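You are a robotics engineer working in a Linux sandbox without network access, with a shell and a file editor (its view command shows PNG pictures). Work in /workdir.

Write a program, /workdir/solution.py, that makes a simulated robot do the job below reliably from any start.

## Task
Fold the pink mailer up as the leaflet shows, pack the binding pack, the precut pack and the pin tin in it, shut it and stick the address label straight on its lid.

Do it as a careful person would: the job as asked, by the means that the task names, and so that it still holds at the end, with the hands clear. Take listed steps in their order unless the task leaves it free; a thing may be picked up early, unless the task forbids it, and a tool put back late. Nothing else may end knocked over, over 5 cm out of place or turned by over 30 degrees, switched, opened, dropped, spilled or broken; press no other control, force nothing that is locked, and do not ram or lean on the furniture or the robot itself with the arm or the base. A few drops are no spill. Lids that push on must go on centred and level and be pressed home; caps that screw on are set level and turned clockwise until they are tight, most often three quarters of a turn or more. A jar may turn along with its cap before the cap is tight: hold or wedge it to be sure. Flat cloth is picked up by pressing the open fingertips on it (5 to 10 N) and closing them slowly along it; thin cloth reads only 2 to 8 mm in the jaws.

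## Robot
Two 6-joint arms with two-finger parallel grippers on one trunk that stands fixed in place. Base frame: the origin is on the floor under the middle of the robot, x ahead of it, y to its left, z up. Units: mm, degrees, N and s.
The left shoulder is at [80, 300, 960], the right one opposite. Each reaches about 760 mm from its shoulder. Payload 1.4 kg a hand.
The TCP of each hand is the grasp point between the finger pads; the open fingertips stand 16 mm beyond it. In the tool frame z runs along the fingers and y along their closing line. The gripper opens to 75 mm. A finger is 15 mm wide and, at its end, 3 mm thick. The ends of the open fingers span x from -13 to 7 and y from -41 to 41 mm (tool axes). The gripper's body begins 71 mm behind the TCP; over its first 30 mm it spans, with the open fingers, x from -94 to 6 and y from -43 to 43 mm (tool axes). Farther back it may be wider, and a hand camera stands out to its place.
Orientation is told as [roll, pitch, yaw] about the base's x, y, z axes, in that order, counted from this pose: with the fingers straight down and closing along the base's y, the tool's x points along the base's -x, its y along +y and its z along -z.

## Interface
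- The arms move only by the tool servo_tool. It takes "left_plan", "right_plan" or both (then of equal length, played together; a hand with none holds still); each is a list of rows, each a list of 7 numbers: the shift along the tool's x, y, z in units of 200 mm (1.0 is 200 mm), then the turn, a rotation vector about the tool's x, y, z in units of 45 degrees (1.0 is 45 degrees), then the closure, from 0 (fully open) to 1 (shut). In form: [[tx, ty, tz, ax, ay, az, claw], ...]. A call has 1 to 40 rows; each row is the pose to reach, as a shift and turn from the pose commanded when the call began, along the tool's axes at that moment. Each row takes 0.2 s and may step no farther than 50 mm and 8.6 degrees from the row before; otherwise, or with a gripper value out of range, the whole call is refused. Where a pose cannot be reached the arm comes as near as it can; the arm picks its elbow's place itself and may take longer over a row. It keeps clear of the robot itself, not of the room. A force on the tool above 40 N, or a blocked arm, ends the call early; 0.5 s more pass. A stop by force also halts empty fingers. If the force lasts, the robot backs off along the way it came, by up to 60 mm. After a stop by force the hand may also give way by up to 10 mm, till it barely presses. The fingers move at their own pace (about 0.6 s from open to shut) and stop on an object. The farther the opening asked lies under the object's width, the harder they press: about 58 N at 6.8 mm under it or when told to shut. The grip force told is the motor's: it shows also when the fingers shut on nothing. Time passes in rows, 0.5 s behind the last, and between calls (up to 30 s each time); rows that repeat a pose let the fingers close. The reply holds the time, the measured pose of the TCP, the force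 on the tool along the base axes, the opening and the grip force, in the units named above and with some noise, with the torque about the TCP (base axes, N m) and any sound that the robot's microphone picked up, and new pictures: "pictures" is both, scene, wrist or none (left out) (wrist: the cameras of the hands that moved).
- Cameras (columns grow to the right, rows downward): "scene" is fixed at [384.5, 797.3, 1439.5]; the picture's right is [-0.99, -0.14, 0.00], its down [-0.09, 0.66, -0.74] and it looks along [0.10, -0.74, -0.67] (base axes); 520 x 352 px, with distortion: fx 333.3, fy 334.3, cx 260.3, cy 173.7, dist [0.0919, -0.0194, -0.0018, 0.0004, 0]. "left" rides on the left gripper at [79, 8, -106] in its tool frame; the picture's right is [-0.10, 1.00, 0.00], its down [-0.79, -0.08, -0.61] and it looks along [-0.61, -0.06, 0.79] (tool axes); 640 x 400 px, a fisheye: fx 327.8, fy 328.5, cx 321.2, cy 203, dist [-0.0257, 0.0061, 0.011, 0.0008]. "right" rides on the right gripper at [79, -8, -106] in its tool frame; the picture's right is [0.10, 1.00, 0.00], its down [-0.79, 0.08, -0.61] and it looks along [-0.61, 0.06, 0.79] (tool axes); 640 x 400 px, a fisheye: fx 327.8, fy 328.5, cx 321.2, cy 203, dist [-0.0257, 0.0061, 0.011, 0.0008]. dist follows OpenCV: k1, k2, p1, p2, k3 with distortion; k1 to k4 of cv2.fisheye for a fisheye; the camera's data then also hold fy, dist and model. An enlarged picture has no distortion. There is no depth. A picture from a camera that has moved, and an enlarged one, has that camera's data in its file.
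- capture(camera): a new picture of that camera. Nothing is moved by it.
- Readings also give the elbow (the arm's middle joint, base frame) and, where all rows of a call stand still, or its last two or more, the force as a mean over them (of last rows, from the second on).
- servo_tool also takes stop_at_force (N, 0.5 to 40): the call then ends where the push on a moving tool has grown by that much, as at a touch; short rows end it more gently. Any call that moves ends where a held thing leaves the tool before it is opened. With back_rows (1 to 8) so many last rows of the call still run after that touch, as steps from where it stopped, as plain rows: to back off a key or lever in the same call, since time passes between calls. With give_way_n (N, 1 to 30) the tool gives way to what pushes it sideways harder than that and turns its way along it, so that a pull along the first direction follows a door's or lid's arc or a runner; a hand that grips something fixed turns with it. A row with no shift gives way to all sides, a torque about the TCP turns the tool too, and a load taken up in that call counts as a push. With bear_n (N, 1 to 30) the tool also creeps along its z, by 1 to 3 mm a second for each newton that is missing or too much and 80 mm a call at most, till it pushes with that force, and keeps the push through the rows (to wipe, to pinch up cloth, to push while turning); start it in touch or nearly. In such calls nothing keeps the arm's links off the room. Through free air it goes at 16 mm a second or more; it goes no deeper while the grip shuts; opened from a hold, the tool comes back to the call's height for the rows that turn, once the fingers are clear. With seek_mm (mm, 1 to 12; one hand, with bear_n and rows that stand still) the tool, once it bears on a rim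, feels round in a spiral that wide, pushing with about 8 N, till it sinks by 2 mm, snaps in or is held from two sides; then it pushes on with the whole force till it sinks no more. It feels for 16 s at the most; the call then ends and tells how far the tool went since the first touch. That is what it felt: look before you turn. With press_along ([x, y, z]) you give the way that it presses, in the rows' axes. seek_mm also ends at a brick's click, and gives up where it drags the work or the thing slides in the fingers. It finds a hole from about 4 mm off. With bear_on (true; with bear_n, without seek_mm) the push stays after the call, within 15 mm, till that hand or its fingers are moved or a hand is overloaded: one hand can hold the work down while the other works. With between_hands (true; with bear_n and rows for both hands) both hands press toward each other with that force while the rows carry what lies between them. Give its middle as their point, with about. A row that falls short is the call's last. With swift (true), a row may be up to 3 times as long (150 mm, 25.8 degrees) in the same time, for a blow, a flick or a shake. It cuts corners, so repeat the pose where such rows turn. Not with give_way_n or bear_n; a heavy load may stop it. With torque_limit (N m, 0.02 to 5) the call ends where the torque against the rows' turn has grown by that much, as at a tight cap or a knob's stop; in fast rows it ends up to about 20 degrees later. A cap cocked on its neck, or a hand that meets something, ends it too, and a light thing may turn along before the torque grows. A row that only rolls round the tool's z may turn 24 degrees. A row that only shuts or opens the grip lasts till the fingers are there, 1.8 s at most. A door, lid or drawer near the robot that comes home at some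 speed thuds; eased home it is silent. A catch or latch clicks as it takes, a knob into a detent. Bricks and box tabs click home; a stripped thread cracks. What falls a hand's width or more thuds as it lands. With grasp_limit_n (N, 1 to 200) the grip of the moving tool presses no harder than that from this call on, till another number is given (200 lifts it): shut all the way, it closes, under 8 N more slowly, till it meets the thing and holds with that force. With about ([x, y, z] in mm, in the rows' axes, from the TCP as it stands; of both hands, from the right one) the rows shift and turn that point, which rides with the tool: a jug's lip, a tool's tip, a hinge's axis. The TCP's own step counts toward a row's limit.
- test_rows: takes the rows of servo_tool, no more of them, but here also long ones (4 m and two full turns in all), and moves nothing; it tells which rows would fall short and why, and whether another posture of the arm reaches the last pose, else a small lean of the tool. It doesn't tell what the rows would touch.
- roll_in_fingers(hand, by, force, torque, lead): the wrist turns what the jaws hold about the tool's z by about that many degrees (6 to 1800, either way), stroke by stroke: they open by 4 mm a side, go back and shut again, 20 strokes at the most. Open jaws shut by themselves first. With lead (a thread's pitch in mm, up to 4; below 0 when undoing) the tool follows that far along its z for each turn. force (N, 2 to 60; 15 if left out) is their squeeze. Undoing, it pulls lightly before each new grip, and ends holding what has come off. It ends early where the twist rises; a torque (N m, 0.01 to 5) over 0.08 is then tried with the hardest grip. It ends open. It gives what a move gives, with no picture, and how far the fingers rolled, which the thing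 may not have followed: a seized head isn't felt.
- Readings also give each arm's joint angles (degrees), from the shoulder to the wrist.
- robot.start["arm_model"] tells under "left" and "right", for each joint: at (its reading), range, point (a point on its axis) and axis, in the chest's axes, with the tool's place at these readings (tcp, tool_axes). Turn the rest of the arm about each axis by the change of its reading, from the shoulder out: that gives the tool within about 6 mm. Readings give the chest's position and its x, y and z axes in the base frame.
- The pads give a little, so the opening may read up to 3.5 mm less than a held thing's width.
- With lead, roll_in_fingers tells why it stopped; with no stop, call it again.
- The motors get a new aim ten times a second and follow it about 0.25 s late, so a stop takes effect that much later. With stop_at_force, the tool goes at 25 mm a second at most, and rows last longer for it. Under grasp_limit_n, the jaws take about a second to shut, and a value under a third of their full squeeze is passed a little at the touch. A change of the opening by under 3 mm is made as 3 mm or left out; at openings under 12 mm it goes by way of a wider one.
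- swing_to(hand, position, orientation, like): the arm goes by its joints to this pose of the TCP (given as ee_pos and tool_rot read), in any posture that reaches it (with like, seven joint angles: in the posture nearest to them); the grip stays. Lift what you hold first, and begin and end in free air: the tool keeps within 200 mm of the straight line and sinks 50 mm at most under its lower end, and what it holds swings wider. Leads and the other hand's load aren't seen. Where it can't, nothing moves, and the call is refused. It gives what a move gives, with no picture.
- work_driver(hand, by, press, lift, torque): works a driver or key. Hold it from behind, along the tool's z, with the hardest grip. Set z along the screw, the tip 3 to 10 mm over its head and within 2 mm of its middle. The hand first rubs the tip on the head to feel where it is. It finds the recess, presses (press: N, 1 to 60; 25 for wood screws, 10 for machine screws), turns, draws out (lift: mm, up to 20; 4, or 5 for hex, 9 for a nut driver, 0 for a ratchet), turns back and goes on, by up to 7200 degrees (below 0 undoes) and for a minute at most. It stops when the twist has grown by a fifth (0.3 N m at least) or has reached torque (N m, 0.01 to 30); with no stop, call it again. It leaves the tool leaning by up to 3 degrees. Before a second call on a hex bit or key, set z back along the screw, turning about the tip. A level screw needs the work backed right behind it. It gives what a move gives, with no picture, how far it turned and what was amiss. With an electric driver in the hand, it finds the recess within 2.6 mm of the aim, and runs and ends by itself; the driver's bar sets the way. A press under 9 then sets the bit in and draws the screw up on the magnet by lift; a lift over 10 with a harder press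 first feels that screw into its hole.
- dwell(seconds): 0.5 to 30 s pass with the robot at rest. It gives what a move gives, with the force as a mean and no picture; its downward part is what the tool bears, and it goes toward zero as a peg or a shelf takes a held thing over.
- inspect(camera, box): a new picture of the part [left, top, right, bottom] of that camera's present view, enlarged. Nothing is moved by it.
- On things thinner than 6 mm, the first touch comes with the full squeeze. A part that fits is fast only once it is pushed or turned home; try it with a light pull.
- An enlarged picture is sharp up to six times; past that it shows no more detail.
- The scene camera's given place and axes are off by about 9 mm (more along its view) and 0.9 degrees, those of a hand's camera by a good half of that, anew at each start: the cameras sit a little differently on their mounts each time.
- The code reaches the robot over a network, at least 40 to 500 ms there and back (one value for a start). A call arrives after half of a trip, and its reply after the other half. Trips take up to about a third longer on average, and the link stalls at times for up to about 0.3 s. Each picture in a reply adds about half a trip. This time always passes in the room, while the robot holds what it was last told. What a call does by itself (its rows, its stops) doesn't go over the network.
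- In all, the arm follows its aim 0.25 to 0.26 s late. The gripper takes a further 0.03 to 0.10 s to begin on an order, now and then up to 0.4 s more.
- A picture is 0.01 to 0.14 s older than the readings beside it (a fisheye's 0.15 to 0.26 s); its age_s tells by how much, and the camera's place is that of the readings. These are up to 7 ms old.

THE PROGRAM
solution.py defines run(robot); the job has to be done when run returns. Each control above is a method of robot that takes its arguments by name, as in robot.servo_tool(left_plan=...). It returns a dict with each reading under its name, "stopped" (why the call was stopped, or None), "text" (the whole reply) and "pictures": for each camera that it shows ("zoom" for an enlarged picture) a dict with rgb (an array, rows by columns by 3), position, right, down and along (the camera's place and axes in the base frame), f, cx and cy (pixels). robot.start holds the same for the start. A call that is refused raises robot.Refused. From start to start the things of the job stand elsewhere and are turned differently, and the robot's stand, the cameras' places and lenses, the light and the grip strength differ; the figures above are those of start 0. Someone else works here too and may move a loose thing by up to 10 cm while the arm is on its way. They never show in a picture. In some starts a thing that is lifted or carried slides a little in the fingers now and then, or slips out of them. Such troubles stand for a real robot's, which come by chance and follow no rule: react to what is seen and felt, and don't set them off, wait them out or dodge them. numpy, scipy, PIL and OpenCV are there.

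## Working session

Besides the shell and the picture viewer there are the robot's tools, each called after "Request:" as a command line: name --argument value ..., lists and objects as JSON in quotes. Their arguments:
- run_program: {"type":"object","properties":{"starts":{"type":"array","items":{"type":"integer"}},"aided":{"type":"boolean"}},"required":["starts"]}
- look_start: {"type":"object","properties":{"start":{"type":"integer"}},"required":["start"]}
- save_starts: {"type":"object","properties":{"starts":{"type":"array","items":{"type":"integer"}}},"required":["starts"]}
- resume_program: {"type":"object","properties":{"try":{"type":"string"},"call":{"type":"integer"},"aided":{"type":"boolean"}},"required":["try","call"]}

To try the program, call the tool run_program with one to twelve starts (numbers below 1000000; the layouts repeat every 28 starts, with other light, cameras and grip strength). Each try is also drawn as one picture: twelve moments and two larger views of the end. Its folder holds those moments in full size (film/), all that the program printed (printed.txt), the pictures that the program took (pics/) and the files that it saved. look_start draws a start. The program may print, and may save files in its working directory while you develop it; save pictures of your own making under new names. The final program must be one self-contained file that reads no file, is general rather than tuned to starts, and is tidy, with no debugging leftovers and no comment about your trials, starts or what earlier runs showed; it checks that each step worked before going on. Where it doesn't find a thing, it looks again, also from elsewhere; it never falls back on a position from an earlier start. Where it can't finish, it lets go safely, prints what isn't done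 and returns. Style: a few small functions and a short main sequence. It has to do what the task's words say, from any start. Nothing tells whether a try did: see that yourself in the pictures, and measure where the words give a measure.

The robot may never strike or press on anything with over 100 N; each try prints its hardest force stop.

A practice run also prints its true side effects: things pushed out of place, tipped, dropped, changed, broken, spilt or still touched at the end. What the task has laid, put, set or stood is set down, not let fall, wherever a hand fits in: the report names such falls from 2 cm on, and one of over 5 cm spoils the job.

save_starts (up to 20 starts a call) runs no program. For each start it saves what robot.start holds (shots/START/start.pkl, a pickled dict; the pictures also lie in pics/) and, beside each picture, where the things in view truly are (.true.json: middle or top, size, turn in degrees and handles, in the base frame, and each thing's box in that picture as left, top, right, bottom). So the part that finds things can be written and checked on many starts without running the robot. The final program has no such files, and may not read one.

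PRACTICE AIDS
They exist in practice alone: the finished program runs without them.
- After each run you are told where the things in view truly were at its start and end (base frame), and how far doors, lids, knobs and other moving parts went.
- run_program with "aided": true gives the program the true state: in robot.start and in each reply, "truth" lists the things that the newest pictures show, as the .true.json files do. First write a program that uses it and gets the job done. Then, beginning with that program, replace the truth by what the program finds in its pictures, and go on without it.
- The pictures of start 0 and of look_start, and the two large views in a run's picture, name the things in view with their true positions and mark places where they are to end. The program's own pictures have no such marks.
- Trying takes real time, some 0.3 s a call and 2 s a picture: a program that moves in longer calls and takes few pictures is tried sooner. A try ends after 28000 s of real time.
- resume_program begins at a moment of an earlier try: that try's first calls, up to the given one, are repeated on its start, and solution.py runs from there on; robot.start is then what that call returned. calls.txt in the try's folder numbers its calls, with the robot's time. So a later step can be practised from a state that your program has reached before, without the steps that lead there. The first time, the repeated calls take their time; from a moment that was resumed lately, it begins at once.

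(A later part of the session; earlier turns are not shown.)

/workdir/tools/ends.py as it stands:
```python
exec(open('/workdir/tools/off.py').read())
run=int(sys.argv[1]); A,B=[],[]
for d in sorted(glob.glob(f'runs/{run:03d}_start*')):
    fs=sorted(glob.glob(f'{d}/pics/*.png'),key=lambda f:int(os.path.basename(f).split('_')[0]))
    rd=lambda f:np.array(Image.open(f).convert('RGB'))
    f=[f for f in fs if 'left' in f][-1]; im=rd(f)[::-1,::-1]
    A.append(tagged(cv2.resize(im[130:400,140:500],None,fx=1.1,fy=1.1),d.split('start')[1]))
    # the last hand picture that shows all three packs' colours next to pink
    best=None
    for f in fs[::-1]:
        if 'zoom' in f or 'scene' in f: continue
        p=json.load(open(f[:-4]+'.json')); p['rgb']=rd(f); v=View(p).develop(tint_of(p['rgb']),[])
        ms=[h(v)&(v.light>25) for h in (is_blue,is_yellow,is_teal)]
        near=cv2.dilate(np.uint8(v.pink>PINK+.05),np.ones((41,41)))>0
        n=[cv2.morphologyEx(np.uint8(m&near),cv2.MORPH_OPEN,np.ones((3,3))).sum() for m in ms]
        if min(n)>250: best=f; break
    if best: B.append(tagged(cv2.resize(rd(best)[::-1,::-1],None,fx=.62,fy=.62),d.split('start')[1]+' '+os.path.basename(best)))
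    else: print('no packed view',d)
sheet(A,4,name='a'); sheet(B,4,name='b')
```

Request:
run_program --starts '[173,174,175,176,177,178,179,180,181,182,183,184]'

```text
start 173: the program ran to its end; ended at 1826 s after 953 calls; force stops 0; side effects: none; picture: runs/099_start173/film.png
truly, at the start (base frame, mm): pink mailer middle [442.0, -127.0, 741.0], turned -95.0 degrees; binding pack middle [499.0, -459.0, 748.0], turned 156.0 degrees; pink mailer inside top [446.0, -128.0, 742.0], turned -95.0 degrees; precut pack middle [550.0, 180.0, 748.0], turned -150.0 degrees; pin tin middle [643.0, 91.0, 748.0], turned 71.0 degrees; address label middle [668.0, -369.0, 815.0], turned -89.0 degrees; pink mailer right front ear middle [344.0, -235.0, 741.0], turned to -0.0 degrees (shut 90.0, open 0.0); pink mailer right outer wall middle [431.0, -251.0, 741.0], turned to -0.0 degrees (shut 90.0, open 0.0); pink mailer right wall top middle [428.0, -284.0, 741.0], turned to 0.0 degrees (shut 90.0, open 0.0); pink mailer right inner wall middle [425.0, -317.0, 741.0], turned to 0.0 degrees (shut 90.0, open 0.0); pink mailer front wall middle [353.0, -119.0, 741.0], turned to 0.0 degrees (shut 90.0, open 0.0); pink mailer right back ear middle [519.0, -252.0, 741.0], turned to 0.0 degrees (shut 90.0, open 0.0); pink mailer back wall middle [531.0, -135.0, 741.0], turned to -0.0 degrees (shut 90.0, open 0.0); pink mailer left front ear middle [365.0, -3.0, 741.0], turned to -0.0 degrees (shut 90.0, open 0.0); pink mailer left outer wall middle [454.0, -3.0, 741.0], turned to -0.0 degrees (shut 90.0, open 0.0); pink mailer right lid wing middle [611.0, -252.0, 741.0], turned to 0.0 degrees (shut 90.0, open 0.0)
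truly, at the end (base frame, mm): address label middle [434.0, -35.0, 802.0], turned -80.0 degrees
truly, parts that move: pink mailer right front ear turns from 90 (shut) to 0 (open) degrees: -0 at the start, -0.3 to 143.6 on the way, 89.5 at the end; pink mailer right outer wall turns from 90 (shut) to 0 (open) degrees: -0 at the start, -0 to 90.4 on the way, 89.6 at the end; pink mailer right wall top turns from 90 (shut) to 0 (open) degrees: 0 at the start, 0 to 104.1 on the way, 87.9 at the end; pink mailer right inner wall turns from 90 (shut) to 0 (open) degrees: 0 at the start, 0 to 108.2 on the way, 91.4 at the end; pink mailer front wall turns from 90 (shut) to 0 (open) degrees: 0 at the start, 0 to 135.8 on the way, 89.3 at the end; pink mailer right back ear turns from 90 (shut) to 0 (open) degrees: 0 at the start, -77.9 to 141.4 on the way, 89.5 at the end; pink mailer back wall turns from 90 (shut) to 0 (open) degrees: -0 at the start, -0.8 to 140.2 on the way, 91.1 at the end; pink mailer left front ear turns from 90 (shut) to 0 (open) degrees: -0 at the start, -0.5 to 147.4 on the way, 90.1 at the end
The mailer is packed, shut and labelled.

start 174: the program ran to its end; ended at 2005 s after 962 calls; force stops 0; side effects: none; picture: runs/099_start174/film.png
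truly, at the start (base frame, mm): pink mailer middle [416.0, -35.0, 741.0], turned -96.0 degrees; binding pack middle [692.0, -236.0, 748.0], turned 172.0 degrees; pink mailer inside top [420.0, -35.0, 742.0], turned -96.0 degrees; precut pack middle [578.0, 164.0, 748.0], turned 55.0 degrees; pin tin middle [446.0, 248.0, 748.0], turned 6.0 degrees; address label middle [584.0, -418.0, 815.0], turned -53.0 degrees; pink mailer right front ear middle [316.0, -141.0, 741.0], turned to -0.0 degrees (shut 90.0, open 0.0); pink mailer right wall top middle [399.0, -191.0, 741.0], turned to 0.0 degrees (shut 90.0, open 0.0); pink mailer right inner wall middle [395.0, -224.0, 741.0], turned to 0.0 degrees (shut 90.0, open 0.0); pink mailer right outer wall middle [402.0, -158.0, 741.0], turned to -0.0 degrees (shut 90.0, open 0.0); pink mailer front wall middle [327.0, -25.0, 741.0], turned to 0.0 degrees (shut 90.0, open 0.0); pink mailer right back ear middle [490.0, -160.0, 741.0], turned to 0.0 degrees (shut 90.0, open 0.0); pink mailer back wall middle [505.0, -44.0, 741.0], turned to -0.0 degrees (shut 90.0, open 0.0); pink mailer left front ear middle [341.0, 91.0, 741.0], turned to -0.0 degrees (shut 90.0, open 0.0); pink mailer right lid wing middle [582.0, -162.0, 741.0], turned to 0.0 degrees (shut 90.0, open 0.0); pink mailer left inner wall middle [436.0, 155.0, 741.0], turned to 0.0 degrees (shut 90.0, open 0.0)
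truly, at the end (base frame, mm): address label middle [438.0, -47.0, 802.0], turned -76.0 degrees
truly, parts that move: pink mailer right front ear turns from 90 (shut) to 0 (open) degrees: -0 at the start, -1 to 145.9 on the way, 89.5 at the end; pink mailer right wall top turns from 90 (shut) to 0 (open) degrees: 0 at the start, 0 to 104.2 on the way, 87.5 at the end; pink mailer right inner wall turns from 90 (shut) to 0 (open) degrees: 0 at the start, 0 to 108.4 on the way, 91.8 at the end; pink mailer right outer wall turns from 90 (shut) to 0 (open) degrees: -0 at the start, -0 to 90.4 on the way, 89.6 at the end; pink mailer front wall turns from 90 (shut) to 0 (open) degrees: 0 at the start, 0 to 137.6 on the way, 89.2 at the end; pink mailer right back ear turns from 90 (shut) to 0 (open) degrees: 0 at the start, -77.5 to 144.5 on the way, 89.5 at the end; pink mailer back wall turns from 90 (shut) to 0 (open) degrees: -0 at the start, -2 to 160.3 on the way, 91.2 at the end; pink mailer left front ear turns from 90 (shut) to 0 (open) degrees: -0 at the start, -1 to 147.9 on the way, 89.5 at the end
the binding pack has been moved
The mailer is packed, shut and labelled.

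start 175: the program ran to its end; ended at 2028 s after 959 calls; force stops 0; side effects: none; picture: runs/099_start175/film.png
truly, at the start (base frame, mm): pink mailer middle [409.0, 27.0, 741.0], turned -96.0 degrees; binding pack middle [378.0, -269.0, 748.0], turned -110.0 degrees; pink mailer inside top [413.0, 27.0, 742.0], turned -96.0 degrees; precut pack middle [617.0, 316.0, 748.0], turned -100.0 degrees; pin tin middle [555.0, 191.0, 748.0], turned 94.0 degrees; address label middle [594.0, -274.0, 815.0], turned -126.0 degrees; cone pin middle [410.0, -575.0, 784.0], turned -90.0 degrees; cone pin middle [455.0, -575.0, 784.0], turned -90.0 degrees; thread guide middle [485.0, -478.0, 753.0], turned -180.0 degrees; cone pin middle [500.0, -575.0, 784.0], turned -90.0 degrees; square mast middle [550.0, -575.0, 834.0], turned -90.0 degrees; pink mailer left inner wall middle [428.0, 217.0, 741.0], turned to 0.0 degrees (shut 90.0, open 0.0); pink mailer left front ear middle [333.0, 152.0, 741.0], turned to -0.0 degrees (shut 90.0, open 0.0); pink mailer left wall top middle [425.0, 185.0, 741.0], turned to 0.0 degrees (shut 90.0, open 0.0); pink mailer left outer wall middle [421.0, 151.0, 741.0], turned to -0.0 degrees (shut 90.0, open 0.0); pink mailer right inner wall middle [390.0, -162.0, 741.0], turned to 0.0 degrees (shut 90.0, open 0.0)
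truly, at the end (base frame, mm): address label middle [445.0, -76.0, 802.0], turned -77.0 degrees; cone pin middle [410.0, -575.0, 784.0], turned -90.0 degrees; cone pin middle [455.0, -575.0, 784.0], turned -90.0 degrees
truly, parts that move: pink mailer left inner wall turns from 90 (shut) to 0 (open) degrees: 0 at the start, -15.2 to 108 on the way, 90.4 at the end; pink mailer left front ear turns from 90 (shut) to 0 (open) degrees: -0 at the start, -1.3 to 150.3 on the way, 89.5 at the end; pink mailer left wall top turns from 90 (shut) to 0 (open) degrees: 0 at the start, -14.5 to 103.7 on the way, 89 at the end; pink mailer left outer wall turns from 90 (shut) to 0 (open) degrees: -0 at the start, -9.3 to 90.4 on the way, 89.6 at the end; pink mailer right inner wall turns from 90 (shut) to 0 (open) degrees: 0 at the start, 0 to 107.4 on the way, 91.6 at the end; pink mailer right wall top turns from 90 (shut) to 0 (open) degrees: 0 at the start, 0 to 104.1 on the way, 87.7 at the end; pink mailer front wall turns from 90 (shut) to 0 (open) degrees: 0 at the start, 0 to 136.7 on the way, 89.3 at the end; pink mailer left back ear turns from 90 (shut) to 0 (open) degrees: 0 at the start, -78.8 to 144 on the way, 89.5 at the end
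The mailer is packed, shut and labelled.

start 176: the program ran to its end; ended at 2149 s after 981 calls; force stops 0; side effects: none; picture: runs/099_start176/film.png
truly, at the start (base frame, mm): pink mailer middle [487.0, 9.0, 741.0], turned 42.0 degrees; binding pack middle [484.0, -242.0, 748.0], turned 89.0 degrees; pink mailer inside top [484.0, 12.0, 742.0], turned 42.0 degrees; precut pack middle [506.0, 271.0, 748.0], turned -34.0 degrees; pin tin middle [510.0, 362.0, 748.0], turned 30.0 degrees; address label middle [612.0, -223.0, 815.0], turned -60.0 degrees; cone pin middle [460.0, -525.0, 784.0], turned -90.0 degrees; cone pin middle [505.0, -525.0, 784.0], turned -90.0 degrees; cone pin middle [550.0, -525.0, 784.0], turned -90.0 degrees; square mast middle [600.0, -525.0, 834.0], turned -90.0 degrees; thread guide middle [535.0, -428.0, 753.0], turned -180.0 degrees; cone stand base middle [541.0, -710.0, 764.0], turned -90.0 degrees; pink mailer tuck flap middle [311.0, 205.0, 741.0], turned to -0.0 degrees (shut 90.0, open 0.0); pink mailer right lid wing middle [447.0, 215.0, 741.0], turned to 0.0 degrees (shut 90.0, open 0.0); pink mailer lid middle [368.0, 142.0, 741.0], turned to -0.0 degrees (shut 90.0, open 0.0); thread cone middle [440.0, -897.0, 790.0], turned -90.0 degrees
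truly, at the end (base frame, mm): address label middle [424.0, -33.0, 802.0], turned -78.0 degrees
truly, parts that move: pink mailer tuck flap turns from 90 (shut) to 0 (open) degrees: -0 at the start, -0.1 to 122.2 on the way, 88.6 at the end; pink mailer right lid wing turns from 90 (shut) to 0 (open) degrees: 0 at the start, 0 to 149.6 on the way, 89.1 at the end; pink mailer lid turns from 90 (shut) to 0 (open) degrees: -0 at the start, -84.6 to 91 on the way, 91 at the end; pink mailer left inner wall turns from 90 (shut) to 0 (open) degrees: 0 at the start, -10.6 to 100.6 on the way, 90.2 at the end; pink mailer left lid wing turns from 90 (shut) to 0 (open) degrees: 0 at the start, -1.5 to 154.3 on the way, 92.3 at the end; pink mailer back wall turns from 90 (shut) to 0 (open) degrees: -0 at the start, -0.7 to 141.8 on the way, 91.1 at the end; pink mailer left back ear turns from 90 (shut) to 0 (open) degrees: 0 at the start, -79.8 to 141 on the way, 89.5 at the end; pink mailer right back ear turns from 90 (shut) to 0 (open) degrees: 0 at the start, -79.7 to 145.9 on the way, 89.5 at the end
the pin tin is not between the fingers
The mailer is packed, shut and labelled.

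start 177: the program ran to its end; ended at 1893 s after 985 calls; force stops 0; side effects: none; picture: runs/099_start177/film.png
truly, at the start (base frame, mm): pink mailer middle [302.0, 57.0, 741.0], turned -106.0 degrees; binding pack middle [380.0, -232.0, 748.0], turned -132.0 degrees; pink mailer inside top [306.0, 56.0, 742.0], turned -106.0 degrees; precut pack middle [236.0, 281.0, 748.0], turned 64.0 degrees; pin tin middle [336.0, 408.0, 748.0], turned -98.0 degrees; address label middle [502.0, -260.0, 815.0], turned -116.0 degrees; pink mailer right outer wall middle [266.0, -62.0, 741.0], turned to -0.0 degrees (shut 90.0, open 0.0); pink mailer left inner wall middle [356.0, 240.0, 741.0], turned to 0.0 degrees (shut 90.0, open 0.0); pink mailer left wall top middle [346.0, 209.0, 741.0], turned to 0.0 degrees (shut 90.0, open 0.0); pink mailer right wall top middle [257.0, -94.0, 741.0], turned to 0.0 degrees (shut 90.0, open 0.0); pink mailer left outer wall middle [337.0, 177.0, 741.0], turned to -0.0 degrees (shut 90.0, open 0.0); pink mailer right inner wall middle [248.0, -126.0, 741.0], turned to 0.0 degrees (shut 90.0, open 0.0); pink mailer right back ear middle [353.0, -80.0, 741.0], turned to 0.0 degrees (shut 90.0, open 0.0); pink mailer right front ear middle [184.0, -30.0, 741.0], turned to -0.0 degrees (shut 90.0, open 0.0); pink mailer left front ear middle [250.0, 194.0, 741.0], turned to -0.0 degrees (shut 90.0, open 0.0); pink mailer left back ear middle [419.0, 144.0, 741.0], turned to 0.0 degrees (shut 90.0, open 0.0)
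truly, at the end (base frame, mm): address label middle [451.0, -75.0, 802.0], turned -80.0 degrees; cone pin middle [360.0, -525.0, 784.0], turned -90.0 degrees; cone pin middle [405.0, -525.0, 784.0], turned -90.0 degrees; cone pin middle [450.0, -525.0, 784.0], turned -90.0 degrees
truly, parts that move: pink mailer right outer wall turns from 90 (shut) to 0 (open) degrees: -0 at the start, -0 to 90.4 on the way, 89.6 at the end; pink mailer left inner wall turns from 90 (shut) to 0 (open) degrees: 0 at the start, -14 to 107.7 on the way, 90.2 at the end; pink mailer left wall top turns from 90 (shut) to 0 (open) degrees: 0 at the start, -13.6 to 103.6 on the way, 89.3 at the end; pink mailer right wall top turns from 90 (shut) to 0 (open) degrees: 0 at the start, 0 to 104.1 on the way, 87.8 at the end; pink mailer left outer wall turns from 90 (shut) to 0 (open) degrees: -0 at the start, -8 to 90.4 on the way, 89.6 at the end; pink mailer right inner wall turns from 90 (shut) to 0 (open) degrees: 0 at the start, 0 to 106.1 on the way, 91.5 at the end; pink mailer right back ear turns from 90 (shut) to 0 (open) degrees: 0 at the start, -75.7 to 141.2 on the way, 89.5 at the end; pink mailer right front ear turns from 90 (shut) to 0 (open) degrees: -0 at the start, -0.3 to 145.4 on the way, 89.5 at the end
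The mailer is packed, shut and labelled.

start 178: the program ran to its end; ended at 2128 s after 960 calls; force stops 0; side effects: none; picture: runs/099_start178/film.png
truly, at the start (base frame, mm): pink mailer middle [383.0, -60.0, 741.0], turned -122.0 degrees; binding pack middle [276.0, -255.0, 750.0], turned 96.0 degrees; pink mailer inside top [387.0, -62.0, 742.0], turned -122.0 degrees; precut pack middle [306.0, 237.0, 748.0], turned -13.0 degrees; pin tin middle [412.0, 251.0, 748.0], turned 76.0 degrees; address label middle [492.0, -374.0, 815.0], turned -116.0 degrees; pink mailer right wall top middle [301.0, -194.0, 741.0], turned to -0.0 degrees (shut 90.0, open 0.0); pink mailer right outer wall middle [318.0, -166.0, 741.0], turned to -0.0 degrees (shut 90.0, open 0.0); pink mailer right inner wall middle [283.0, -222.0, 741.0], turned to -0.0 degrees (shut 90.0, open 0.0); pink mailer right back ear middle [397.0, -205.0, 741.0], turned to 0.0 degrees (shut 90.0, open 0.0); pink mailer right front ear middle [247.0, -113.0, 741.0], turned to -0.0 degrees (shut 90.0, open 0.0); pink mailer right lid wing middle [479.0, -246.0, 741.0], turned to 0.0 degrees (shut 90.0, open 0.0); pink mailer back wall middle [460.0, -107.0, 741.0], turned to -0.0 degrees (shut 90.0, open 0.0); pink mailer front wall middle [308.0, -13.0, 741.0], turned to 0.0 degrees (shut 90.0, open 0.0); pink mailer left front ear middle [370.0, 86.0, 741.0], turned to -0.0 degrees (shut 90.0, open 0.0); pink mailer lid middle [535.0, -153.0, 741.0], turned to -0.0 degrees (shut 90.0, open 0.0)
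truly, at the end (base frame, mm): address label middle [436.0, -54.0, 802.0], turned -78.0 degrees; cone pin middle [410.0, -625.0, 784.0], turned -90.0 degrees; cone pin middle [455.0, -625.0, 784.0], turned -90.0 degrees
truly, parts that move: pink mailer right wall top turns from 90 (shut) to 0 (open) degrees: -0 at the start, -0 to 104.1 on the way, 87.3 at the end; pink mailer right outer wall turns from 90 (shut) to 0 (open) degrees: -0 at the start, -0 to 90.4 on the way, 89.6 at the end; pink mailer right inner wall turns from 90 (shut) to 0 (open) degrees: -0 at the start, -0 to 102.7 on the way, 92.1 at the end; pink mailer right back ear turns from 90 (shut) to 0 (open) degrees: 0 at the start, -79.6 to 145 on the way, 89.5 at the end; pink mailer right front ear turns from 90 (shut) to 0 (open) degrees: -0 at the start, -2.1 to 150.7 on the way, 89.5 at the end; pink mailer right lid wing turns from 90 (shut) to 0 (open) degrees: 0 at the start, 0 to 153.3 on the way, 91.7 at the end; pink mailer back wall turns from 90 (shut) to 0 (open) degrees: -0 at the start, -1.2 to 159.9 on the way, 91 at the end; pink mailer front wall turns from 90 (shut) to 0 (open) degrees: 0 at the start, 0 to 138.3 on the way, 89.4 at the end
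The mailer is packed, shut and labelled.

start 179: the program ran to its end; ended at 1989 s after 1027 calls; force stops 0; side effects: none; picture: runs/099_start179/film.png
truly, at the start (base frame, mm): pink mailer middle [426.0, 197.0, 741.0], turned -119.0 degrees; binding pack middle [483.0, -181.0, 748.0], turned -104.0 degrees; pink mailer inside top [430.0, 195.0, 742.0], turned -119.0 degrees; precut pack middle [360.0, 398.0, 748.0], turned 22.0 degrees; pin tin middle [560.0, 391.0, 749.0], turned -129.0 degrees; address label middle [600.0, -227.0, 815.0], turned -83.0 degrees; pink mailer front wall middle [348.0, 240.0, 741.0], turned to -0.0 degrees (shut 90.0, open 0.0); pink mailer left front ear middle [405.0, 341.0, 741.0], turned to -0.0 degrees (shut 90.0, open 0.0); pink mailer right front ear middle [293.0, 136.0, 741.0], turned to -0.0 degrees (shut 90.0, open 0.0); pink mailer left outer wall middle [486.0, 306.0, 741.0], turned to -0.0 degrees (shut 90.0, open 0.0); cone pin middle [460.0, -525.0, 784.0], turned -90.0 degrees; pink mailer left wall top middle [502.0, 335.0, 741.0], turned to -0.0 degrees (shut 90.0, open 0.0); pink mailer right outer wall middle [367.0, 87.0, 741.0], turned to -0.0 degrees (shut 90.0, open 0.0); pink mailer back wall middle [505.0, 154.0, 741.0], turned to -0.0 degrees (shut 90.0, open 0.0); pink mailer left inner wall middle [518.0, 364.0, 741.0], turned to -0.0 degrees (shut 90.0, open 0.0); pink mailer right wall top middle [351.0, 58.0, 741.0], turned to 0.0 degrees (shut 90.0, open 0.0)
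truly, at the end (base frame, mm): address label middle [428.0, -43.0, 802.0], turned -80.0 degrees; cone pin middle [460.0, -525.0, 784.0], turned -90.0 degrees
truly, parts that move: pink mailer front wall turns from 90 (shut) to 0 (open) degrees: -0 at the start, -0 to 137.1 on the way, 89.3 at the end; pink mailer left front ear turns from 90 (shut) to 0 (open) degrees: -0 at the start, -0.6 to 145.8 on the way, 89.5 at the end; pink mailer right front ear turns from 90 (shut) to 0 (open) degrees: -0 at the start, -0.5 to 144.9 on the way, 89.5 at the end; pink mailer left outer wall turns from 90 (shut) to 0 (open) degrees: -0 at the start, -7.5 to 90.4 on the way, 89.6 at the end; pink mailer left wall top turns from 90 (shut) to 0 (open) degrees: -0 at the start, -11.6 to 103.4 on the way, 89 at the end; pink mailer right outer wall turns from 90 (shut) to 0 (open) degrees: -0 at the start, -0 to 90.4 on the way, 89.6 at the end; pink mailer back wall turns from 90 (shut) to 0 (open) degrees: -0 at the start, -1.7 to 142.6 on the way, 91.1 at the end; pink mailer left inner wall turns from 90 (shut) to 0 (open) degrees: -0 at the start, -11.9 to 106.6 on the way, 90.4 at the end
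the back crease stands at 85 degrees
The mailer is packed, shut and labelled.

start 180: the program ran to its end; ended at 1903 s after 976 calls; force stops 0; side effects: none; picture: runs/099_start180/film.png
truly, at the start (base frame, mm): pink mailer middle [424.0, 82.0, 741.0], turned -65.0 degrees; binding pack middle [395.0, -293.0, 748.0], turned 133.0 degrees; pink mailer inside top [428.0, 84.0, 742.0], turned -65.0 degrees; precut pack middle [433.0, 389.0, 748.0], turned -154.0 degrees; pin tin middle [606.0, 345.0, 748.0], turned 151.0 degrees; address label middle [552.0, -227.0, 815.0], turned -129.0 degrees; pink mailer left wall top middle [359.0, 226.0, 741.0], turned to 0.0 degrees (shut 90.0, open 0.0); pink mailer left inner wall middle [345.0, 256.0, 741.0], turned to 0.0 degrees (shut 90.0, open 0.0); pink mailer left outer wall middle [372.0, 196.0, 741.0], turned to -0.0 degrees (shut 90.0, open 0.0); pink mailer left front ear middle [296.0, 152.0, 741.0], turned to -0.0 degrees (shut 90.0, open 0.0); pink mailer right front ear middle [393.0, -61.0, 741.0], turned to -0.0 degrees (shut 90.0, open 0.0); pink mailer left back ear middle [456.0, 225.0, 741.0], turned to 0.0 degrees (shut 90.0, open 0.0); pink mailer front wall middle [343.0, 45.0, 741.0], turned to 0.0 degrees (shut 90.0, open 0.0); pink mailer right outer wall middle [476.0, -31.0, 741.0], turned to -0.0 degrees (shut 90.0, open 0.0); pink mailer right wall top middle [490.0, -61.0, 741.0], turned to 0.0 degrees (shut 90.0, open 0.0); pink mailer right inner wall middle [504.0, -91.0, 741.0], turned to 0.0 degrees (shut 90.0, open 0.0)
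truly, at the end (base frame, mm): address label middle [445.0, -38.0, 802.0], turned -75.0 degrees; cone pin middle [460.0, -575.0, 784.0], turned -90.0 degrees
truly, parts that move: pink mailer left wall top turns from 90 (shut) to 0 (open) degrees: 0 at the start, -10.4 to 103.4 on the way, 88.2 at the end; pink mailer left inner wall turns from 90 (shut) to 0 (open) degrees: 0 at the start, -10.7 to 108.2 on the way, 91.1 at the end; pink mailer left outer wall turns from 90 (shut) to 0 (open) degrees: -0 at the start, -6.3 to 90.4 on the way, 89.6 at the end; pink mailer left front ear turns from 90 (shut) to 0 (open) degrees: -0 at the start, -0.5 to 146.3 on the way, 89.5 at the end; pink mailer right front ear turns from 90 (shut) to 0 (open) degrees: -0 at the start, -0.3 to 145.5 on the way, 89.5 at the end; pink mailer left back ear turns from 90 (shut) to 0 (open) degrees: 0 at the start, -80.3 to 139.3 on the way, 89.8 at the end; pink mailer front wall turns from 90 (shut) to 0 (open) degrees: 0 at the start, 0 to 136.9 on the way, 89.4 at the end; pink mailer right outer wall turns from 90 (shut) to 0 (open) degrees: -0 at the start, -0 to 90.4 on the way, 89.6 at the end
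The mailer is packed, shut and labelled.

start 181: the program ran to its end; ended at 1902 s after 1054 calls; force stops 0; side effects: none; picture: runs/099_start181/film.png
truly, at the start (base frame, mm): pink mailer middle [466.0, 172.0, 741.0], turned -97.0 degrees; binding pack middle [446.0, -148.0, 748.0], turned -121.0 degrees; pink mailer inside top [470.0, 172.0, 742.0], turned -97.0 degrees; precut pack middle [662.0, 370.0, 748.0], turned 3.0 degrees; pin tin middle [565.0, 466.0, 748.0], turned -163.0 degrees; address label middle [631.0, -138.0, 815.0], turned -84.0 degrees; pink mailer right front ear middle [365.0, 66.0, 741.0], turned to -0.0 degrees (shut 90.0, open 0.0); pink mailer left front ear middle [392.0, 298.0, 741.0], turned to -0.0 degrees (shut 90.0, open 0.0); pink mailer front wall middle [377.0, 182.0, 741.0], turned to 0.0 degrees (shut 90.0, open 0.0); pink mailer right inner wall middle [444.0, -17.0, 741.0], turned to 0.0 degrees (shut 90.0, open 0.0); pink mailer right wall top middle [448.0, 15.0, 741.0], turned to 0.0 degrees (shut 90.0, open 0.0); pink mailer right outer wall middle [451.0, 49.0, 741.0], turned to -0.0 degrees (shut 90.0, open 0.0); pink mailer left outer wall middle [480.0, 296.0, 741.0], turned to -0.0 degrees (shut 90.0, open 0.0); pink mailer left wall top middle [484.0, 329.0, 741.0], turned to 0.0 degrees (shut 90.0, open 0.0); pink mailer left inner wall middle [488.0, 362.0, 741.0], turned to 0.0 degrees (shut 90.0, open 0.0); pink mailer right back ear middle [540.0, 46.0, 741.0], turned to 0.0 degrees (shut 90.0, open 0.0)
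truly, at the end (base frame, mm): pink mailer middle [422.0, -55.0, 741.0], turned -78.0 degrees; address label middle [422.0, -57.0, 802.0], turned -79.0 degrees
truly, parts that move: pink mailer right front ear turns from 90 (shut) to 0 (open) degrees: -0 at the start, -0.6 to 144.8 on the way, 89.5 at the end; pink mailer left front ear turns from 90 (shut) to 0 (open) degrees: -0 at the start, -0.6 to 147.9 on the way, 90 at the end; pink mailer front wall turns from 90 (shut) to 0 (open) degrees: 0 at the start, 0 to 137.3 on the way, 89.3 at the end; pink mailer right inner wall turns from 90 (shut) to 0 (open) degrees: 0 at the start, 0 to 108.3 on the way, 91.5 at the end; pink mailer right wall top turns from 90 (shut) to 0 (open) degrees: 0 at the start, 0 to 104.1 on the way, 87.8 at the end; pink mailer right outer wall turns from 90 (shut) to 0 (open) degrees: -0 at the start, -0 to 90.4 on the way, 89.6 at the end; pink mailer left outer wall turns from 90 (shut) to 0 (open) degrees: -0 at the start, -7.3 to 90.4 on the way, 89.6 at the end; pink mailer left wall top turns from 90 (shut) to 0 (open) degrees: 0 at the start, -10.4 to 103.1 on the way, 89.1 at the end
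the back crease stands at 84 degrees
The mailer is packed, shut and labelled.

start 182: the program ran to its end; ended at 1717 s after 874 calls; force stops 1, the hardest at 46 N; side effects: none; picture: runs/099_start182/film.png
truly, at the start (base frame, mm): pink mailer middle [495.0, 171.0, 741.0], turned -156.0 degrees; binding pack middle [401.0, -237.0, 748.0], turned 116.0 degrees; pink mailer inside top [496.0, 167.0, 742.0], turned -156.0 degrees; precut pack middle [354.0, 319.0, 748.0], turned -120.0 degrees; pin tin middle [478.0, 367.0, 748.0], turned -148.0 degrees; address label middle [523.0, -286.0, 815.0], turned -94.0 degrees; cone pin middle [410.0, -575.0, 784.0], turned -90.0 degrees; pink mailer right front ear middle [352.0, 205.0, 741.0], turned to -0.0 degrees (shut 90.0, open 0.0); cone pin middle [455.0, -575.0, 784.0], turned -90.0 degrees; thread guide middle [485.0, -478.0, 753.0], turned -180.0 degrees; pink mailer right outer wall middle [381.0, 121.0, 741.0], turned to -0.0 degrees (shut 90.0, open 0.0); pink mailer right wall top middle [350.0, 108.0, 741.0], turned to 0.0 degrees (shut 90.0, open 0.0); pink mailer front wall middle [459.0, 253.0, 741.0], turned to 0.0 degrees (shut 90.0, open 0.0); pink mailer right inner wall middle [320.0, 94.0, 741.0], turned to 0.0 degrees (shut 90.0, open 0.0); cone pin middle [500.0, -575.0, 784.0], turned -90.0 degrees; square mast middle [550.0, -575.0, 834.0], turned -90.0 degrees
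truly, at the end (base frame, mm): pink mailer middle [395.0, -22.0, 741.0], turned -83.0 degrees; binding pack middle [396.0, -18.0, 750.0], turned -174.0 degrees; pink mailer inside top [399.0, -21.0, 742.0], turned -83.0 degrees; precut pack middle [392.0, 25.0, 759.0], turned 96.0 degrees; pin tin middle [400.0, -69.0, 750.0], turned 6.0 degrees; address label middle [523.0, -286.0, 815.0], turned -94.0 degrees; cone pin middle [410.0, -575.0, 784.0], turned -90.0 degrees
truly, parts that move: pink mailer right front ear turns from 90 (shut) to 0 (open) degrees: -0 at the start, -1.5 to 146.4 on the way, 89.5 at the end; pink mailer right outer wall turns from 90 (shut) to 0 (open) degrees: -0 at the start, -0 to 90.4 on the way, 89.6 at the end; pink mailer right wall top turns from 90 (shut) to 0 (open) degrees: 0 at the start, 0 to 104.1 on the way, 88 at the end; pink mailer front wall turns from 90 (shut) to 0 (open) degrees: 0 at the start, 0 to 137.9 on the way, 89.4 at the end; pink mailer right inner wall turns from 90 (shut) to 0 (open) degrees: 0 at the start, -0.1 to 106.9 on the way, 92.3 at the end; pink mailer right back ear turns from 90 (shut) to 0 (open) degrees: 0 at the start, -81 to 143.5 on the way, 89.5 at the end; pink mailer back wall turns from 90 (shut) to 0 (open) degrees: -0 at the start, -0.7 to 166.5 on the way, 89.1 at the end; pink mailer right lid wing turns from 90 (shut) to 0 (open) degrees: 0 at the start, 0 to 1.2 on the way, 0.9 at the end
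stopped in row 4 (left hand): the force on the tool passed its limit at 46 N (the readings are from after the stop); the commanded pose is now the measured one
the left hand fell short of its way
the left hand cannot reach its work
the left hand cannot reach its work
the left hand cannot reach its work
the left hand cannot reach its work
the left hand cannot reach its work
the left hand cannot reach its work
Not done: fold the tuck, fold the right wing, make room for the left wing, fold the left wing, shut the lid, stick the label on, press the label down, check lid and label

start 183: the program ran to its end; ended at 2137 s after 1052 calls; force stops 0; side effects: none; picture: runs/099_start183/film.png
truly, at the start (base frame, mm): pink mailer middle [451.0, -2.0, 741.0], turned -79.0 degrees; binding pack middle [588.0, -312.0, 748.0], turned -131.0 degrees; pink mailer inside top [455.0, -1.0, 742.0], turned -79.0 degrees; precut pack middle [455.0, 288.0, 748.0], turned -24.0 degrees; pin tin middle [690.0, 262.0, 748.0], turned 166.0 degrees; address label middle [687.0, -320.0, 815.0], turned -77.0 degrees; pink mailer left front ear middle [343.0, 97.0, 741.0], turned to -0.0 degrees (shut 90.0, open 0.0); pink mailer left outer wall middle [428.0, 120.0, 741.0], turned to -0.0 degrees (shut 90.0, open 0.0); pink mailer left wall top middle [422.0, 153.0, 741.0], turned to 0.0 degrees (shut 90.0, open 0.0); pink mailer left inner wall middle [416.0, 185.0, 741.0], turned to 0.0 degrees (shut 90.0, open 0.0); pink mailer front wall middle [363.0, -18.0, 741.0], turned to 0.0 degrees (shut 90.0, open 0.0); pink mailer left back ear middle [516.0, 129.0, 741.0], turned to 0.0 degrees (shut 90.0, open 0.0); pink mailer back wall middle [539.0, 14.0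, 741.0], turned to -0.0 degrees (shut 90.0, open 0.0); pink mailer right front ear middle [386.0, -133.0, 741.0], turned to -0.0 degrees (shut 90.0, open 0.0); cone pin middle [510.0, -625.0, 784.0], turned -90.0 degrees; pink mailer right outer wall middle [473.0, -125.0, 741.0], turned to -0.0 degrees (shut 90.0, open 0.0)
truly, at the end (base frame, mm): address label middle [440.0, -51.0, 802.0], turned -76.0 degrees
truly, parts that move: pink mailer left front ear turns from 90 (shut) to 0 (open) degrees: -0 at the start, -2.1 to 146.2 on the way, 90 at the end; pink mailer left outer wall turns from 90 (shut) to 0 (open) degrees: -0 at the start, -6.6 to 90.4 on the way, 89.6 at the end; pink mailer left wall top turns from 90 (shut) to 0 (open) degrees: 0 at the start, -9.9 to 103.4 on the way, 88.6 at the end; pink mailer left inner wall turns from 90 (shut) to 0 (open) degrees: 0 at the start, -10.3 to 107.9 on the way, 90.7 at the end; pink mailer front wall turns from 90 (shut) to 0 (open) degrees: 0 at the start, 0 to 138.3 on the way, 89.3 at the end; pink mailer left back ear turns from 90 (shut) to 0 (open) degrees: 0 at the start, -78.5 to 141.9 on the way, 89.5 at the end; pink mailer back wall turns from 90 (shut) to 0 (open) degrees: -0 at the start, -0.8 to 132.4 on the way, 91.1 at the end; pink mailer right front ear turns from 90 (shut) to 0 (open) degrees: -0 at the start, -1.4 to 147 on the way, 89.5 at the end
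the pin tin is not between the fingers
the left hand cannot reach its work
The mailer is packed, shut and labelled.

start 184: the program ran to its end; ended at 1791 s after 951 calls; force stops 0; side effects: none; picture: runs/099_start184/film.png
truly, at the start (base frame, mm): pink mailer middle [490.0, 19.0, 741.0], turned 142.0 degrees; binding pack middle [330.0, -350.0, 748.0], turned 116.0 degrees; pink mailer inside top [488.0, 16.0, 742.0], turned 142.0 degrees; precut pack middle [334.0, 248.0, 748.0], turned -123.0 degrees; pin tin middle [481.0, 239.0, 748.0], turned 22.0 degrees; address label middle [592.0, -363.0, 815.0], turned -122.0 degrees; pink mailer tuck flap middle [327.0, -188.0, 741.0], turned to -0.0 degrees (shut 90.0, open 0.0); pink mailer lid middle [380.0, -121.0, 741.0], turned to 0.0 degrees (shut 90.0, open 0.0); pink mailer left lid wing middle [464.0, -189.0, 741.0], turned to 0.0 degrees (shut 90.0, open 0.0); pink mailer right lid wing middle [294.0, -55.0, 741.0], turned to 0.0 degrees (shut 90.0, open 0.0); pink mailer back wall middle [435.0, -52.0, 741.0], turned to -0.0 degrees (shut 90.0, open 0.0); pink mailer left back ear middle [527.0, -123.0, 741.0], turned to 0.0 degrees (shut 90.0, open 0.0); pink mailer right inner wall middle [341.0, 137.0, 741.0], turned to 0.0 degrees (shut 90.0, open 0.0); pink mailer right wall top middle [367.0, 117.0, 741.0], turned to 0.0 degrees (shut 90.0, open 0.0); pink mailer right back ear middle [344.0, 22.0, 741.0], turned to 0.0 degrees (shut 90.0, open 0.0); pink mailer right outer wall middle [393.0, 96.0, 741.0], turned to -0.0 degrees (shut 90.0, open 0.0)
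truly, at the end (base frame, mm): address label middle [435.0, -42.0, 802.0], turned -77.0 degrees; cone pin middle [410.0, -675.0, 784.0], turned -90.0 degrees
truly, parts that move: pink mailer tuck flap turns from 90 (shut) to 0 (open) degrees: -0 at the start, -0 to 120.2 on the way, 88.6 at the end; pink mailer lid turns from 90 (shut) to 0 (open) degrees: 0 at the start, -83.4 to 91 on the way, 91 at the end; pink mailer left lid wing turns from 90 (shut) to 0 (open) degrees: 0 at the start, -0.2 to 153.7 on the way, 92 at the end; pink mailer right lid wing turns from 90 (shut) to 0 (open) degrees: 0 at the start, 0 to 153.6 on the way, 91.9 at the end; pink mailer back wall turns from 90 (shut) to 0 (open) degrees: -0 at the start, -1.6 to 130.7 on the way, 91 at the end; pink mailer left back ear turns from 90 (shut) to 0 (open) degrees: 0 at the start, -79.1 to 141.8 on the way, 89.5 at the end; pink mailer right inner wall turns from 90 (shut) to 0 (open) degrees: 0 at the start, 0 to 105.2 on the way, 91.2 at the end; pink mailer right wall top turns from 90 (shut) to 0 (open) degrees: 0 at the start, 0 to 104.1 on the way, 88.1 at the end
The mailer is packed, shut and labelled.
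```

```bash
cd /workdir && python3 tools/ends.py 99; ls runs/099_start182/pics | grep png | sort -n | tail -30; tail -90 runs/099_start182/calls.txt | tr '\n' ';'
```

```text
no packed view runs/099_start182
813_left.png
823_zoom.png
825_left.png
836_zoom.png
838_left.png
840_left.png
841_zoom.png
845_left.png
854_zoom.png
856_left.png
857_scene.png
868_zoom.png
870_left.png
872_left.png
873_zoom.png
882_zoom.png
883_zoom.png
890_zoom.png
891_scene.png
892_zoom.png
899_zoom.png
900_scene.png
901_zoom.png
908_zoom.png
909_scene.png
910_zoom.png
911_scene.png
918_zoom.png
919_scene.png
920_zoom.png
785 1600.4 s servo_tool;786 1601.3 s swing_to;787 1602.7 s servo_tool;788 1603.0 s capture;789 1604.3 s servo_tool;790 1605.7 s servo_tool;791 1607.0 s servo_tool;792 1610.2 s servo_tool;793 1612.0 s servo_tool;794 1620.0 s servo_tool;795 1620.9 s swing_to;796 1621.2 s inspect;797 1622.7 s servo_tool;798 1623.0 s capture;799 1623.4 s capture;800 1626.4 s servo_tool;801 1627.6 s servo_tool;802 1628.8 s servo_tool;803 1630.0 s servo_tool;804 1631.1 s servo_tool;805 1632.3 s servo_tool;806 1633.8 s servo_tool;807 1635.8 s servo_tool;808 1637.0 s servo_tool;809 1637.9 s swing_to;810 1638.2 s inspect;811 1639.7 s servo_tool;812 1640.0 s capture;813 1642.2 s servo_tool;814 1642.5 s capture;815 1642.9 s inspect;816 1645.0 s servo_tool;817 1646.6 s servo_tool;818 1647.5 s swing_to;819 1649.1 s servo_tool;820 1650.3 s servo_tool;821 1651.2 s swing_to;822 1659.4 s servo_tool;823 1660.4 s swing_to;824 1660.6 s inspect;825 1661.5 s inspect;826 1663.6 s servo_tool;827 1664.7 s servo_tool;828 1665.7 s swing_to;829 1667.2 s servo_tool;830 1668.2 s servo_tool;831 1669.2 s swing_to;832 1669.4 s inspect;833 1669.9 s capture;834 1671.3 s inspect;835 1673.5 s servo_tool;836 1674.5 s servo_tool;837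 1675.5 s swing_to;838 1677.0 s servo_tool;839 1678.0 s servo_tool;840 1679.0 s swing_to;841 1679.2 s inspect;842 1679.7 s capture;843 1681.1 s inspect;844 1683.3 s servo_tool;845 1684.3 s servo_tool;846 1685.2 s swing_to;847 1686.8 s servo_tool;848 1687.8 s servo_tool;849 1688.8 s swing_to;850 1689.0 s inspect;851 1689.5 s capture;852 1691.0 s inspect;853 1691.4 s capture;854 1694.2 s servo_tool;855 1695.2 s servo_tool;856 1696.2 s swing_to;857 1697.7 s servo_tool;858 1698.7 s servo_tool;859 1699.7 s swing_to;860 1699.9 s inspect;861 1700.4 s capture;862 1701.8 s inspect;863 1704.0 s servo_tool;864 1705.0 s servo_tool;865 1706.0 s swing_to;866 1707.5 s servo_tool;867 1708.5 s servo_tool;868 1709.5 s swing_to;869 1711.1 s servo_tool;870 1712.0 s servo_tool;871 1713.0 s swing_to;872 1714.6 s servo_tool;873 1715.5 s servo_tool;874 1716.5 s swing_to;
```

```bash
cd /workdir && cat final/k_packs.py
```

```text
# ---------------------------------------------------------------- moving the packs

def grasps(headings, rakes):
    """Tool poses in a pack's frame."""
    return at(4 * UP, lean(*grid(headings, rakes).T))


def grasp_ease(hand, pack, T, grasp):
    things = hand.rig.things(pack)
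    return np.min([ease(hand, backed(T @ grasp, way), pack.gap(grasp), things) for way in (0, 90)], 0)


def packing_ease(rig, pack, T):
    """How well the pack can be taken from these poses in the way it goes into the box."""
    return np.max([grasp_ease(rig.hand(pack.side), pack, T, G) for G in grasps(pack.across, [pack.rake])], 0)


def take_up(hand, pack, grasp, off):
    """Takes the pack up; off gives the poses on the way there and back."""
    width, T = pack.width(grasp), pack.T @ grasp
    hand.reach(off(T, 70), 3)
    hand.reach(off(T, 25), 3)
    hand.reach(T)
    put_back, pack.T = functools.partial(put_down, hand, pack, grasp, pack.T, off), None
    if not width - 6 < hand.pinch(15) < width + 3:
        raise Failed(f'the {pack.name} is not between the fingers')
    hand.load = put_back
    hand.move(off(T, 25), off(T, 80), step=20, careful=True)


def pick(hand, pack, grasp):
    """Takes the pack up from the table, after a last look at it."""
    expected = pack.T
    above = backed(expected @ grasp, 90), pack.gap(grasp)
    hand.travel(*above)
    if not pack.find([hand_view(hand)], expected[:2, 3], (150, 150)):
        find_pack(hand.rig, pack)
        hand.travel(*above)
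    if norm(change(expected, pack.T)) > 25:
        raise Failed(f'the {pack.name} has been moved')
    take_up(hand, pack, grasp, backed)


def put(hand, pack, grasp, T, off):
    """Sets the pack down at T; off gives the poses on the way there and back."""
    width = pack.width(grasp)
    hand.reach(off(T @ grasp, 25), 3, careful=True)
    if hand.opening() < width - 6:
        raise Failed(f'the {pack.name} has slipped out')
    hand.reach(lifted(T @ grasp, 1))
    hand.set_gap(width + 6)
    hand.load = None
    hand.move(off(T @ grasp, 100), step=20)


def put_down(hand, pack, grasp, T, off=backed):
    """Carries the pack to T, sets it down and sees how it lies."""
    hand.travel(off(T @ grasp, 80), load=45)
    put(hand, pack, grasp, T, off)
    pack.T = T
    if not pack.find([hand_view(hand)], T[:2, 3], (80, 80)):
        find_pack(hand.rig, pack)


def free_room(rig, pack, places, busy):
    """How far a pack at these places stays from the busy points, other things and the table's edges."""
    front, left = rig.bench.inside(places)
    others = [other.points() for other in rig.loose_packs() if other is not pack]
    away = cKDTree(np.vstack([busy, *others])[:, :2]).query(places[..., :2])[0]
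    return np.min([away, rig.bench.room(places), front + 15, abs(left) + 20], 0) - norm(pack.size[:2]) / 2


def park(rig, pack, busy):
    """Moves a pack to where it is out of the way and easy to take."""
    if pack.T is None:
        find_pack(rig, pack)
    if min(free_room(rig, pack, pack.T[:3, 3], busy) / 25, packing_ease(rig, pack, pack.T)) > 0.6:
        return
    places = grid(range(220, 720, 20), range(-560, 640, 20), [TABLE])
    room = np.minimum(free_room(rig, pack, places, busy) / 25, 1.5)
    roomy = room >= min(1, np.sort(room)[-60])
    T = lying(*places[roomy, :2].T[..., None], np.arange(0, 360, 30))
    worth = np.minimum(room[roomy, None], packing_ease(rig, pack, T))
    worth = np.minimum(worth, 1.5) - norm(T[..., :3, 3] - pack.T[:3, 3]) / 1000
    order = np.argsort(-worth, None)[:300]
    T, worth, options = T.reshape(-1, 4, 4)[order], worth.ravel()[order], []
    for hand, grasp in itertools.product(rig.hands, grasps(range(0, 360, 90), (0, 15, 30, 45))):
        if pack.width(grasp) < 62:
            scores = np.minimum(grasp_ease(hand, pack, T, grasp), min(grasp_ease(hand, pack, pack.T, grasp), 1.5))
            scores = np.minimum(scores, worth) + 0.1 * (scores + worth) - pack.width(grasp) / 500
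            options.append((scores.max(), hand, grasp, T[scores.argmax()]))
    _, hand, grasp, goal = max(options, key=lambda option: option[0])
    hand.other.rest()
    pick(hand, pack, grasp)
    put_down(hand, pack, grasp, goal)


def move_aside(rig, pack):
    """Moves a pack out of the way of the blank and the hands."""
    spaces = [STAGES[name].space(rig, M) for name, M in rig.places.items()]
    swept = apply(drag_path(rig, rig.places['front'], ()), SURFACE[::3]).reshape(-1, 3)
    park(rig, pack, np.vstack([*spaces, swept]))


# ---------------------------------------------------------------- dragging the flat blank

DRAG_SPOTS = np.array([(s * u, v, 0) for s in (1, -1) for u, v in (
    (190, 0), (124, 30), (124, -30), (115, 86), (115, -86), (110, 185), (50, -90), (50, 205), (50, 150), (50, 90),
    (50, 262), (60, 30), (60, -30), (15, 0))])


def drag_path(rig, goal, packs):
    """Poses that lead the mailer to the goal, in a bow round whatever stands on the table."""
    tree = cKDTree(np.vstack([rig.bench.feet] + [pack.points() for pack in packs])[:, :2])
    outline = placed(folded(rig.box.angles), RIM_PANEL[::5], RIM[::5])
    first, last, t = rig.box.M @ pose(HEART), goal @ pose(HEART), np.linspace(0, 1, 25)[:, None]
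    turn, best = wrapped(yaw_of(last) - yaw_of(first)), (np.inf, None)
    for *bow, turn in grid(*[range(-120, 121, 40)] * 2, (turn, turn - 360 * np.sign(turn))):
        hearts = first[:3, 3] * (1 - t) + last[:3, 3] * t + vec(*bow, 0) * np.minimum(1.5 * sin(180 * t), 1)
        path = lying(*hearts[:, :2].T, yaw_of(first) + turn * t[:, 0]) @ pose(-HEART)
        rim = apply(path, outline)
        room = tree.query(rim[..., :2], distance_upper_bound=25)[0].min(1)
        room = np.min([room, rig.bench.inside(hearts)[0] - 70, 590 - hearts[:, 0]], 0)
        way = np.r_[0, norm(np.diff(rim, axis=0)).max(1).cumsum()]
        wanted = np.minimum(np.minimum(room[0] + 0.15 * way, room[-1] + 0.15 * (way[-1] - way)), 25)
        best = min(best, (way[-1] + 40 * np.maximum(wanted - room, 0).mean(), path), key=lambda tried: tried[0])
    return best[1]


def drag_tracks(rig, path):
    """How well the hands can follow two spots of the blank along a path, their common tilt, and the spots' tracks."""
    tracks, things, options = np.swapaxes(apply(path, DRAG_SPOTS), 0, 1), rig.things(rig.box), []
    apart, span = (tracks[:, None, :, 1] - tracks[:, :, 1]).min(2), norm(DRAG_SPOTS[:, None] - DRAG_SPOTS)
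    for tilt in (-3, 10, 22):
        poses = [at(tracks, lean(-25 * hand.side, tilt)) for hand in rig.hands]
        scores = [np.minimum(ease(hand, T, 0, things) - 0.3, (rig.bench.inside(tracks)[0] - 15) / 20).min(1)
                  for hand, T in zip(rig.hands, poses)]
        worth = np.minimum(np.minimum(np.minimum.outer(*scores), (apart - 110) / 30), 1)
        pairs = np.unravel_index(np.argsort(-worth - span / 500, None)[:60], worth.shape)
        gaps = arm_gap(*(hand.shapes(hand.solve(T[k])[0]) for hand, T, k in zip(rig.hands, poses, pairs))).min(1)
        worth = np.minimum(worth[pairs], gaps / 25)
        best = (worth + span[pairs] / 500).argmax()
        options.append((worth[best] - tilt / 60, tilt, {hand: tracks[k[best]] for hand, k in zip(rig.hands, pairs)}))
    return max(options, key=lambda option: option[0])


def drag(rig, tilt, tracks):
    """Drags the blank with the shut fingers of both hands, pressed on it, along their tracks."""
    aims, count = {hand: track[0] for hand, track in tracks.items()}, len(tracks[rig.left])
    bear = {'bear_n': 1.5, 'press_along': (lean(0, tilt).T @ -UP).tolist()}

    def above(hand, height):
        return at(aims[hand] + height * UP, lean(-25 * hand.side, tilt))

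    def go(heights, **options):
        rig.move({hand: [above(hand, height) for height in heights] for hand in rig.hands}, **options)

    def tip(hand):
        return apply(hand.pose(), TIP) * (1, 1, 0) + TABLE * UP

    for hand in sorted(rig.hands, key=lambda hand: hand.side * (tip(hand) - aims[hand])[1]):
        hand.travel(above(hand, 50), 0)
    go((15, 0), step=15)
    go((0,), hold=5, **bear)
    tracks = {hand: track + tip(hand) - track[0] for hand, track in tracks.items()}
    for k in range(1, count + 7):
        lags = {hand: track[min(k, count - 1)] - tip(hand) for hand, track in tracks.items()}
        if k >= count and max(map(norm, lags.values())) < 4:
            break
        aims = {hand: aims[hand] + lag * min(0.8, 35 / (norm(lag) + 1e-9)) for hand, lag in lags.items()}
        go((0,), step=4, hold=1, **bear)
    aims = {hand: tip(hand) for hand in rig.hands}
    go((5, 60), step=15)
    for hand in rig.hands:
        hand.settle()


def drag_to_edge(rig):
    """Drags the blank, stroke by stroke, to where its front wall can be raised."""
    stage, goal = STAGES['front'], rig.places['front']
    enough = min(stage.ease(rig, goal), 1) - 0.6
    for count in range(10):
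        look(rig)
        if stage.ease(rig, rig.box.M) > enough - count / 30 and overhanging(rig.bench, rig.box.M) > 0.1:
            return
        path = drag_path(rig, goal, rig.loose_packs())
        way = np.r_[0, norm(np.diff(apply(path, DRAG_SPOTS[[1, 16]]), axis=0)).max(1).cumsum()]
        strokes = []
        for length in np.minimum(way[-1], (200, 130, 70)):
            part = path[abs(way - np.linspace(0, length, int(length / 30) + 2)[:, None]).argmin(1)]
            worth, *stroke = drag_tracks(rig, np.array([*part[:-1], between(part[0], part[-1], 1.1, HEART)]))
            strokes.append((worth + length / 300, stroke, part[-1]))
        _, stroke, end = max(strokes, key=lambda option: option[0])
        drag(rig, *stroke)
        rig.box.M = end
    raise Failed('the blank could not be dragged to the edge of the table')
```

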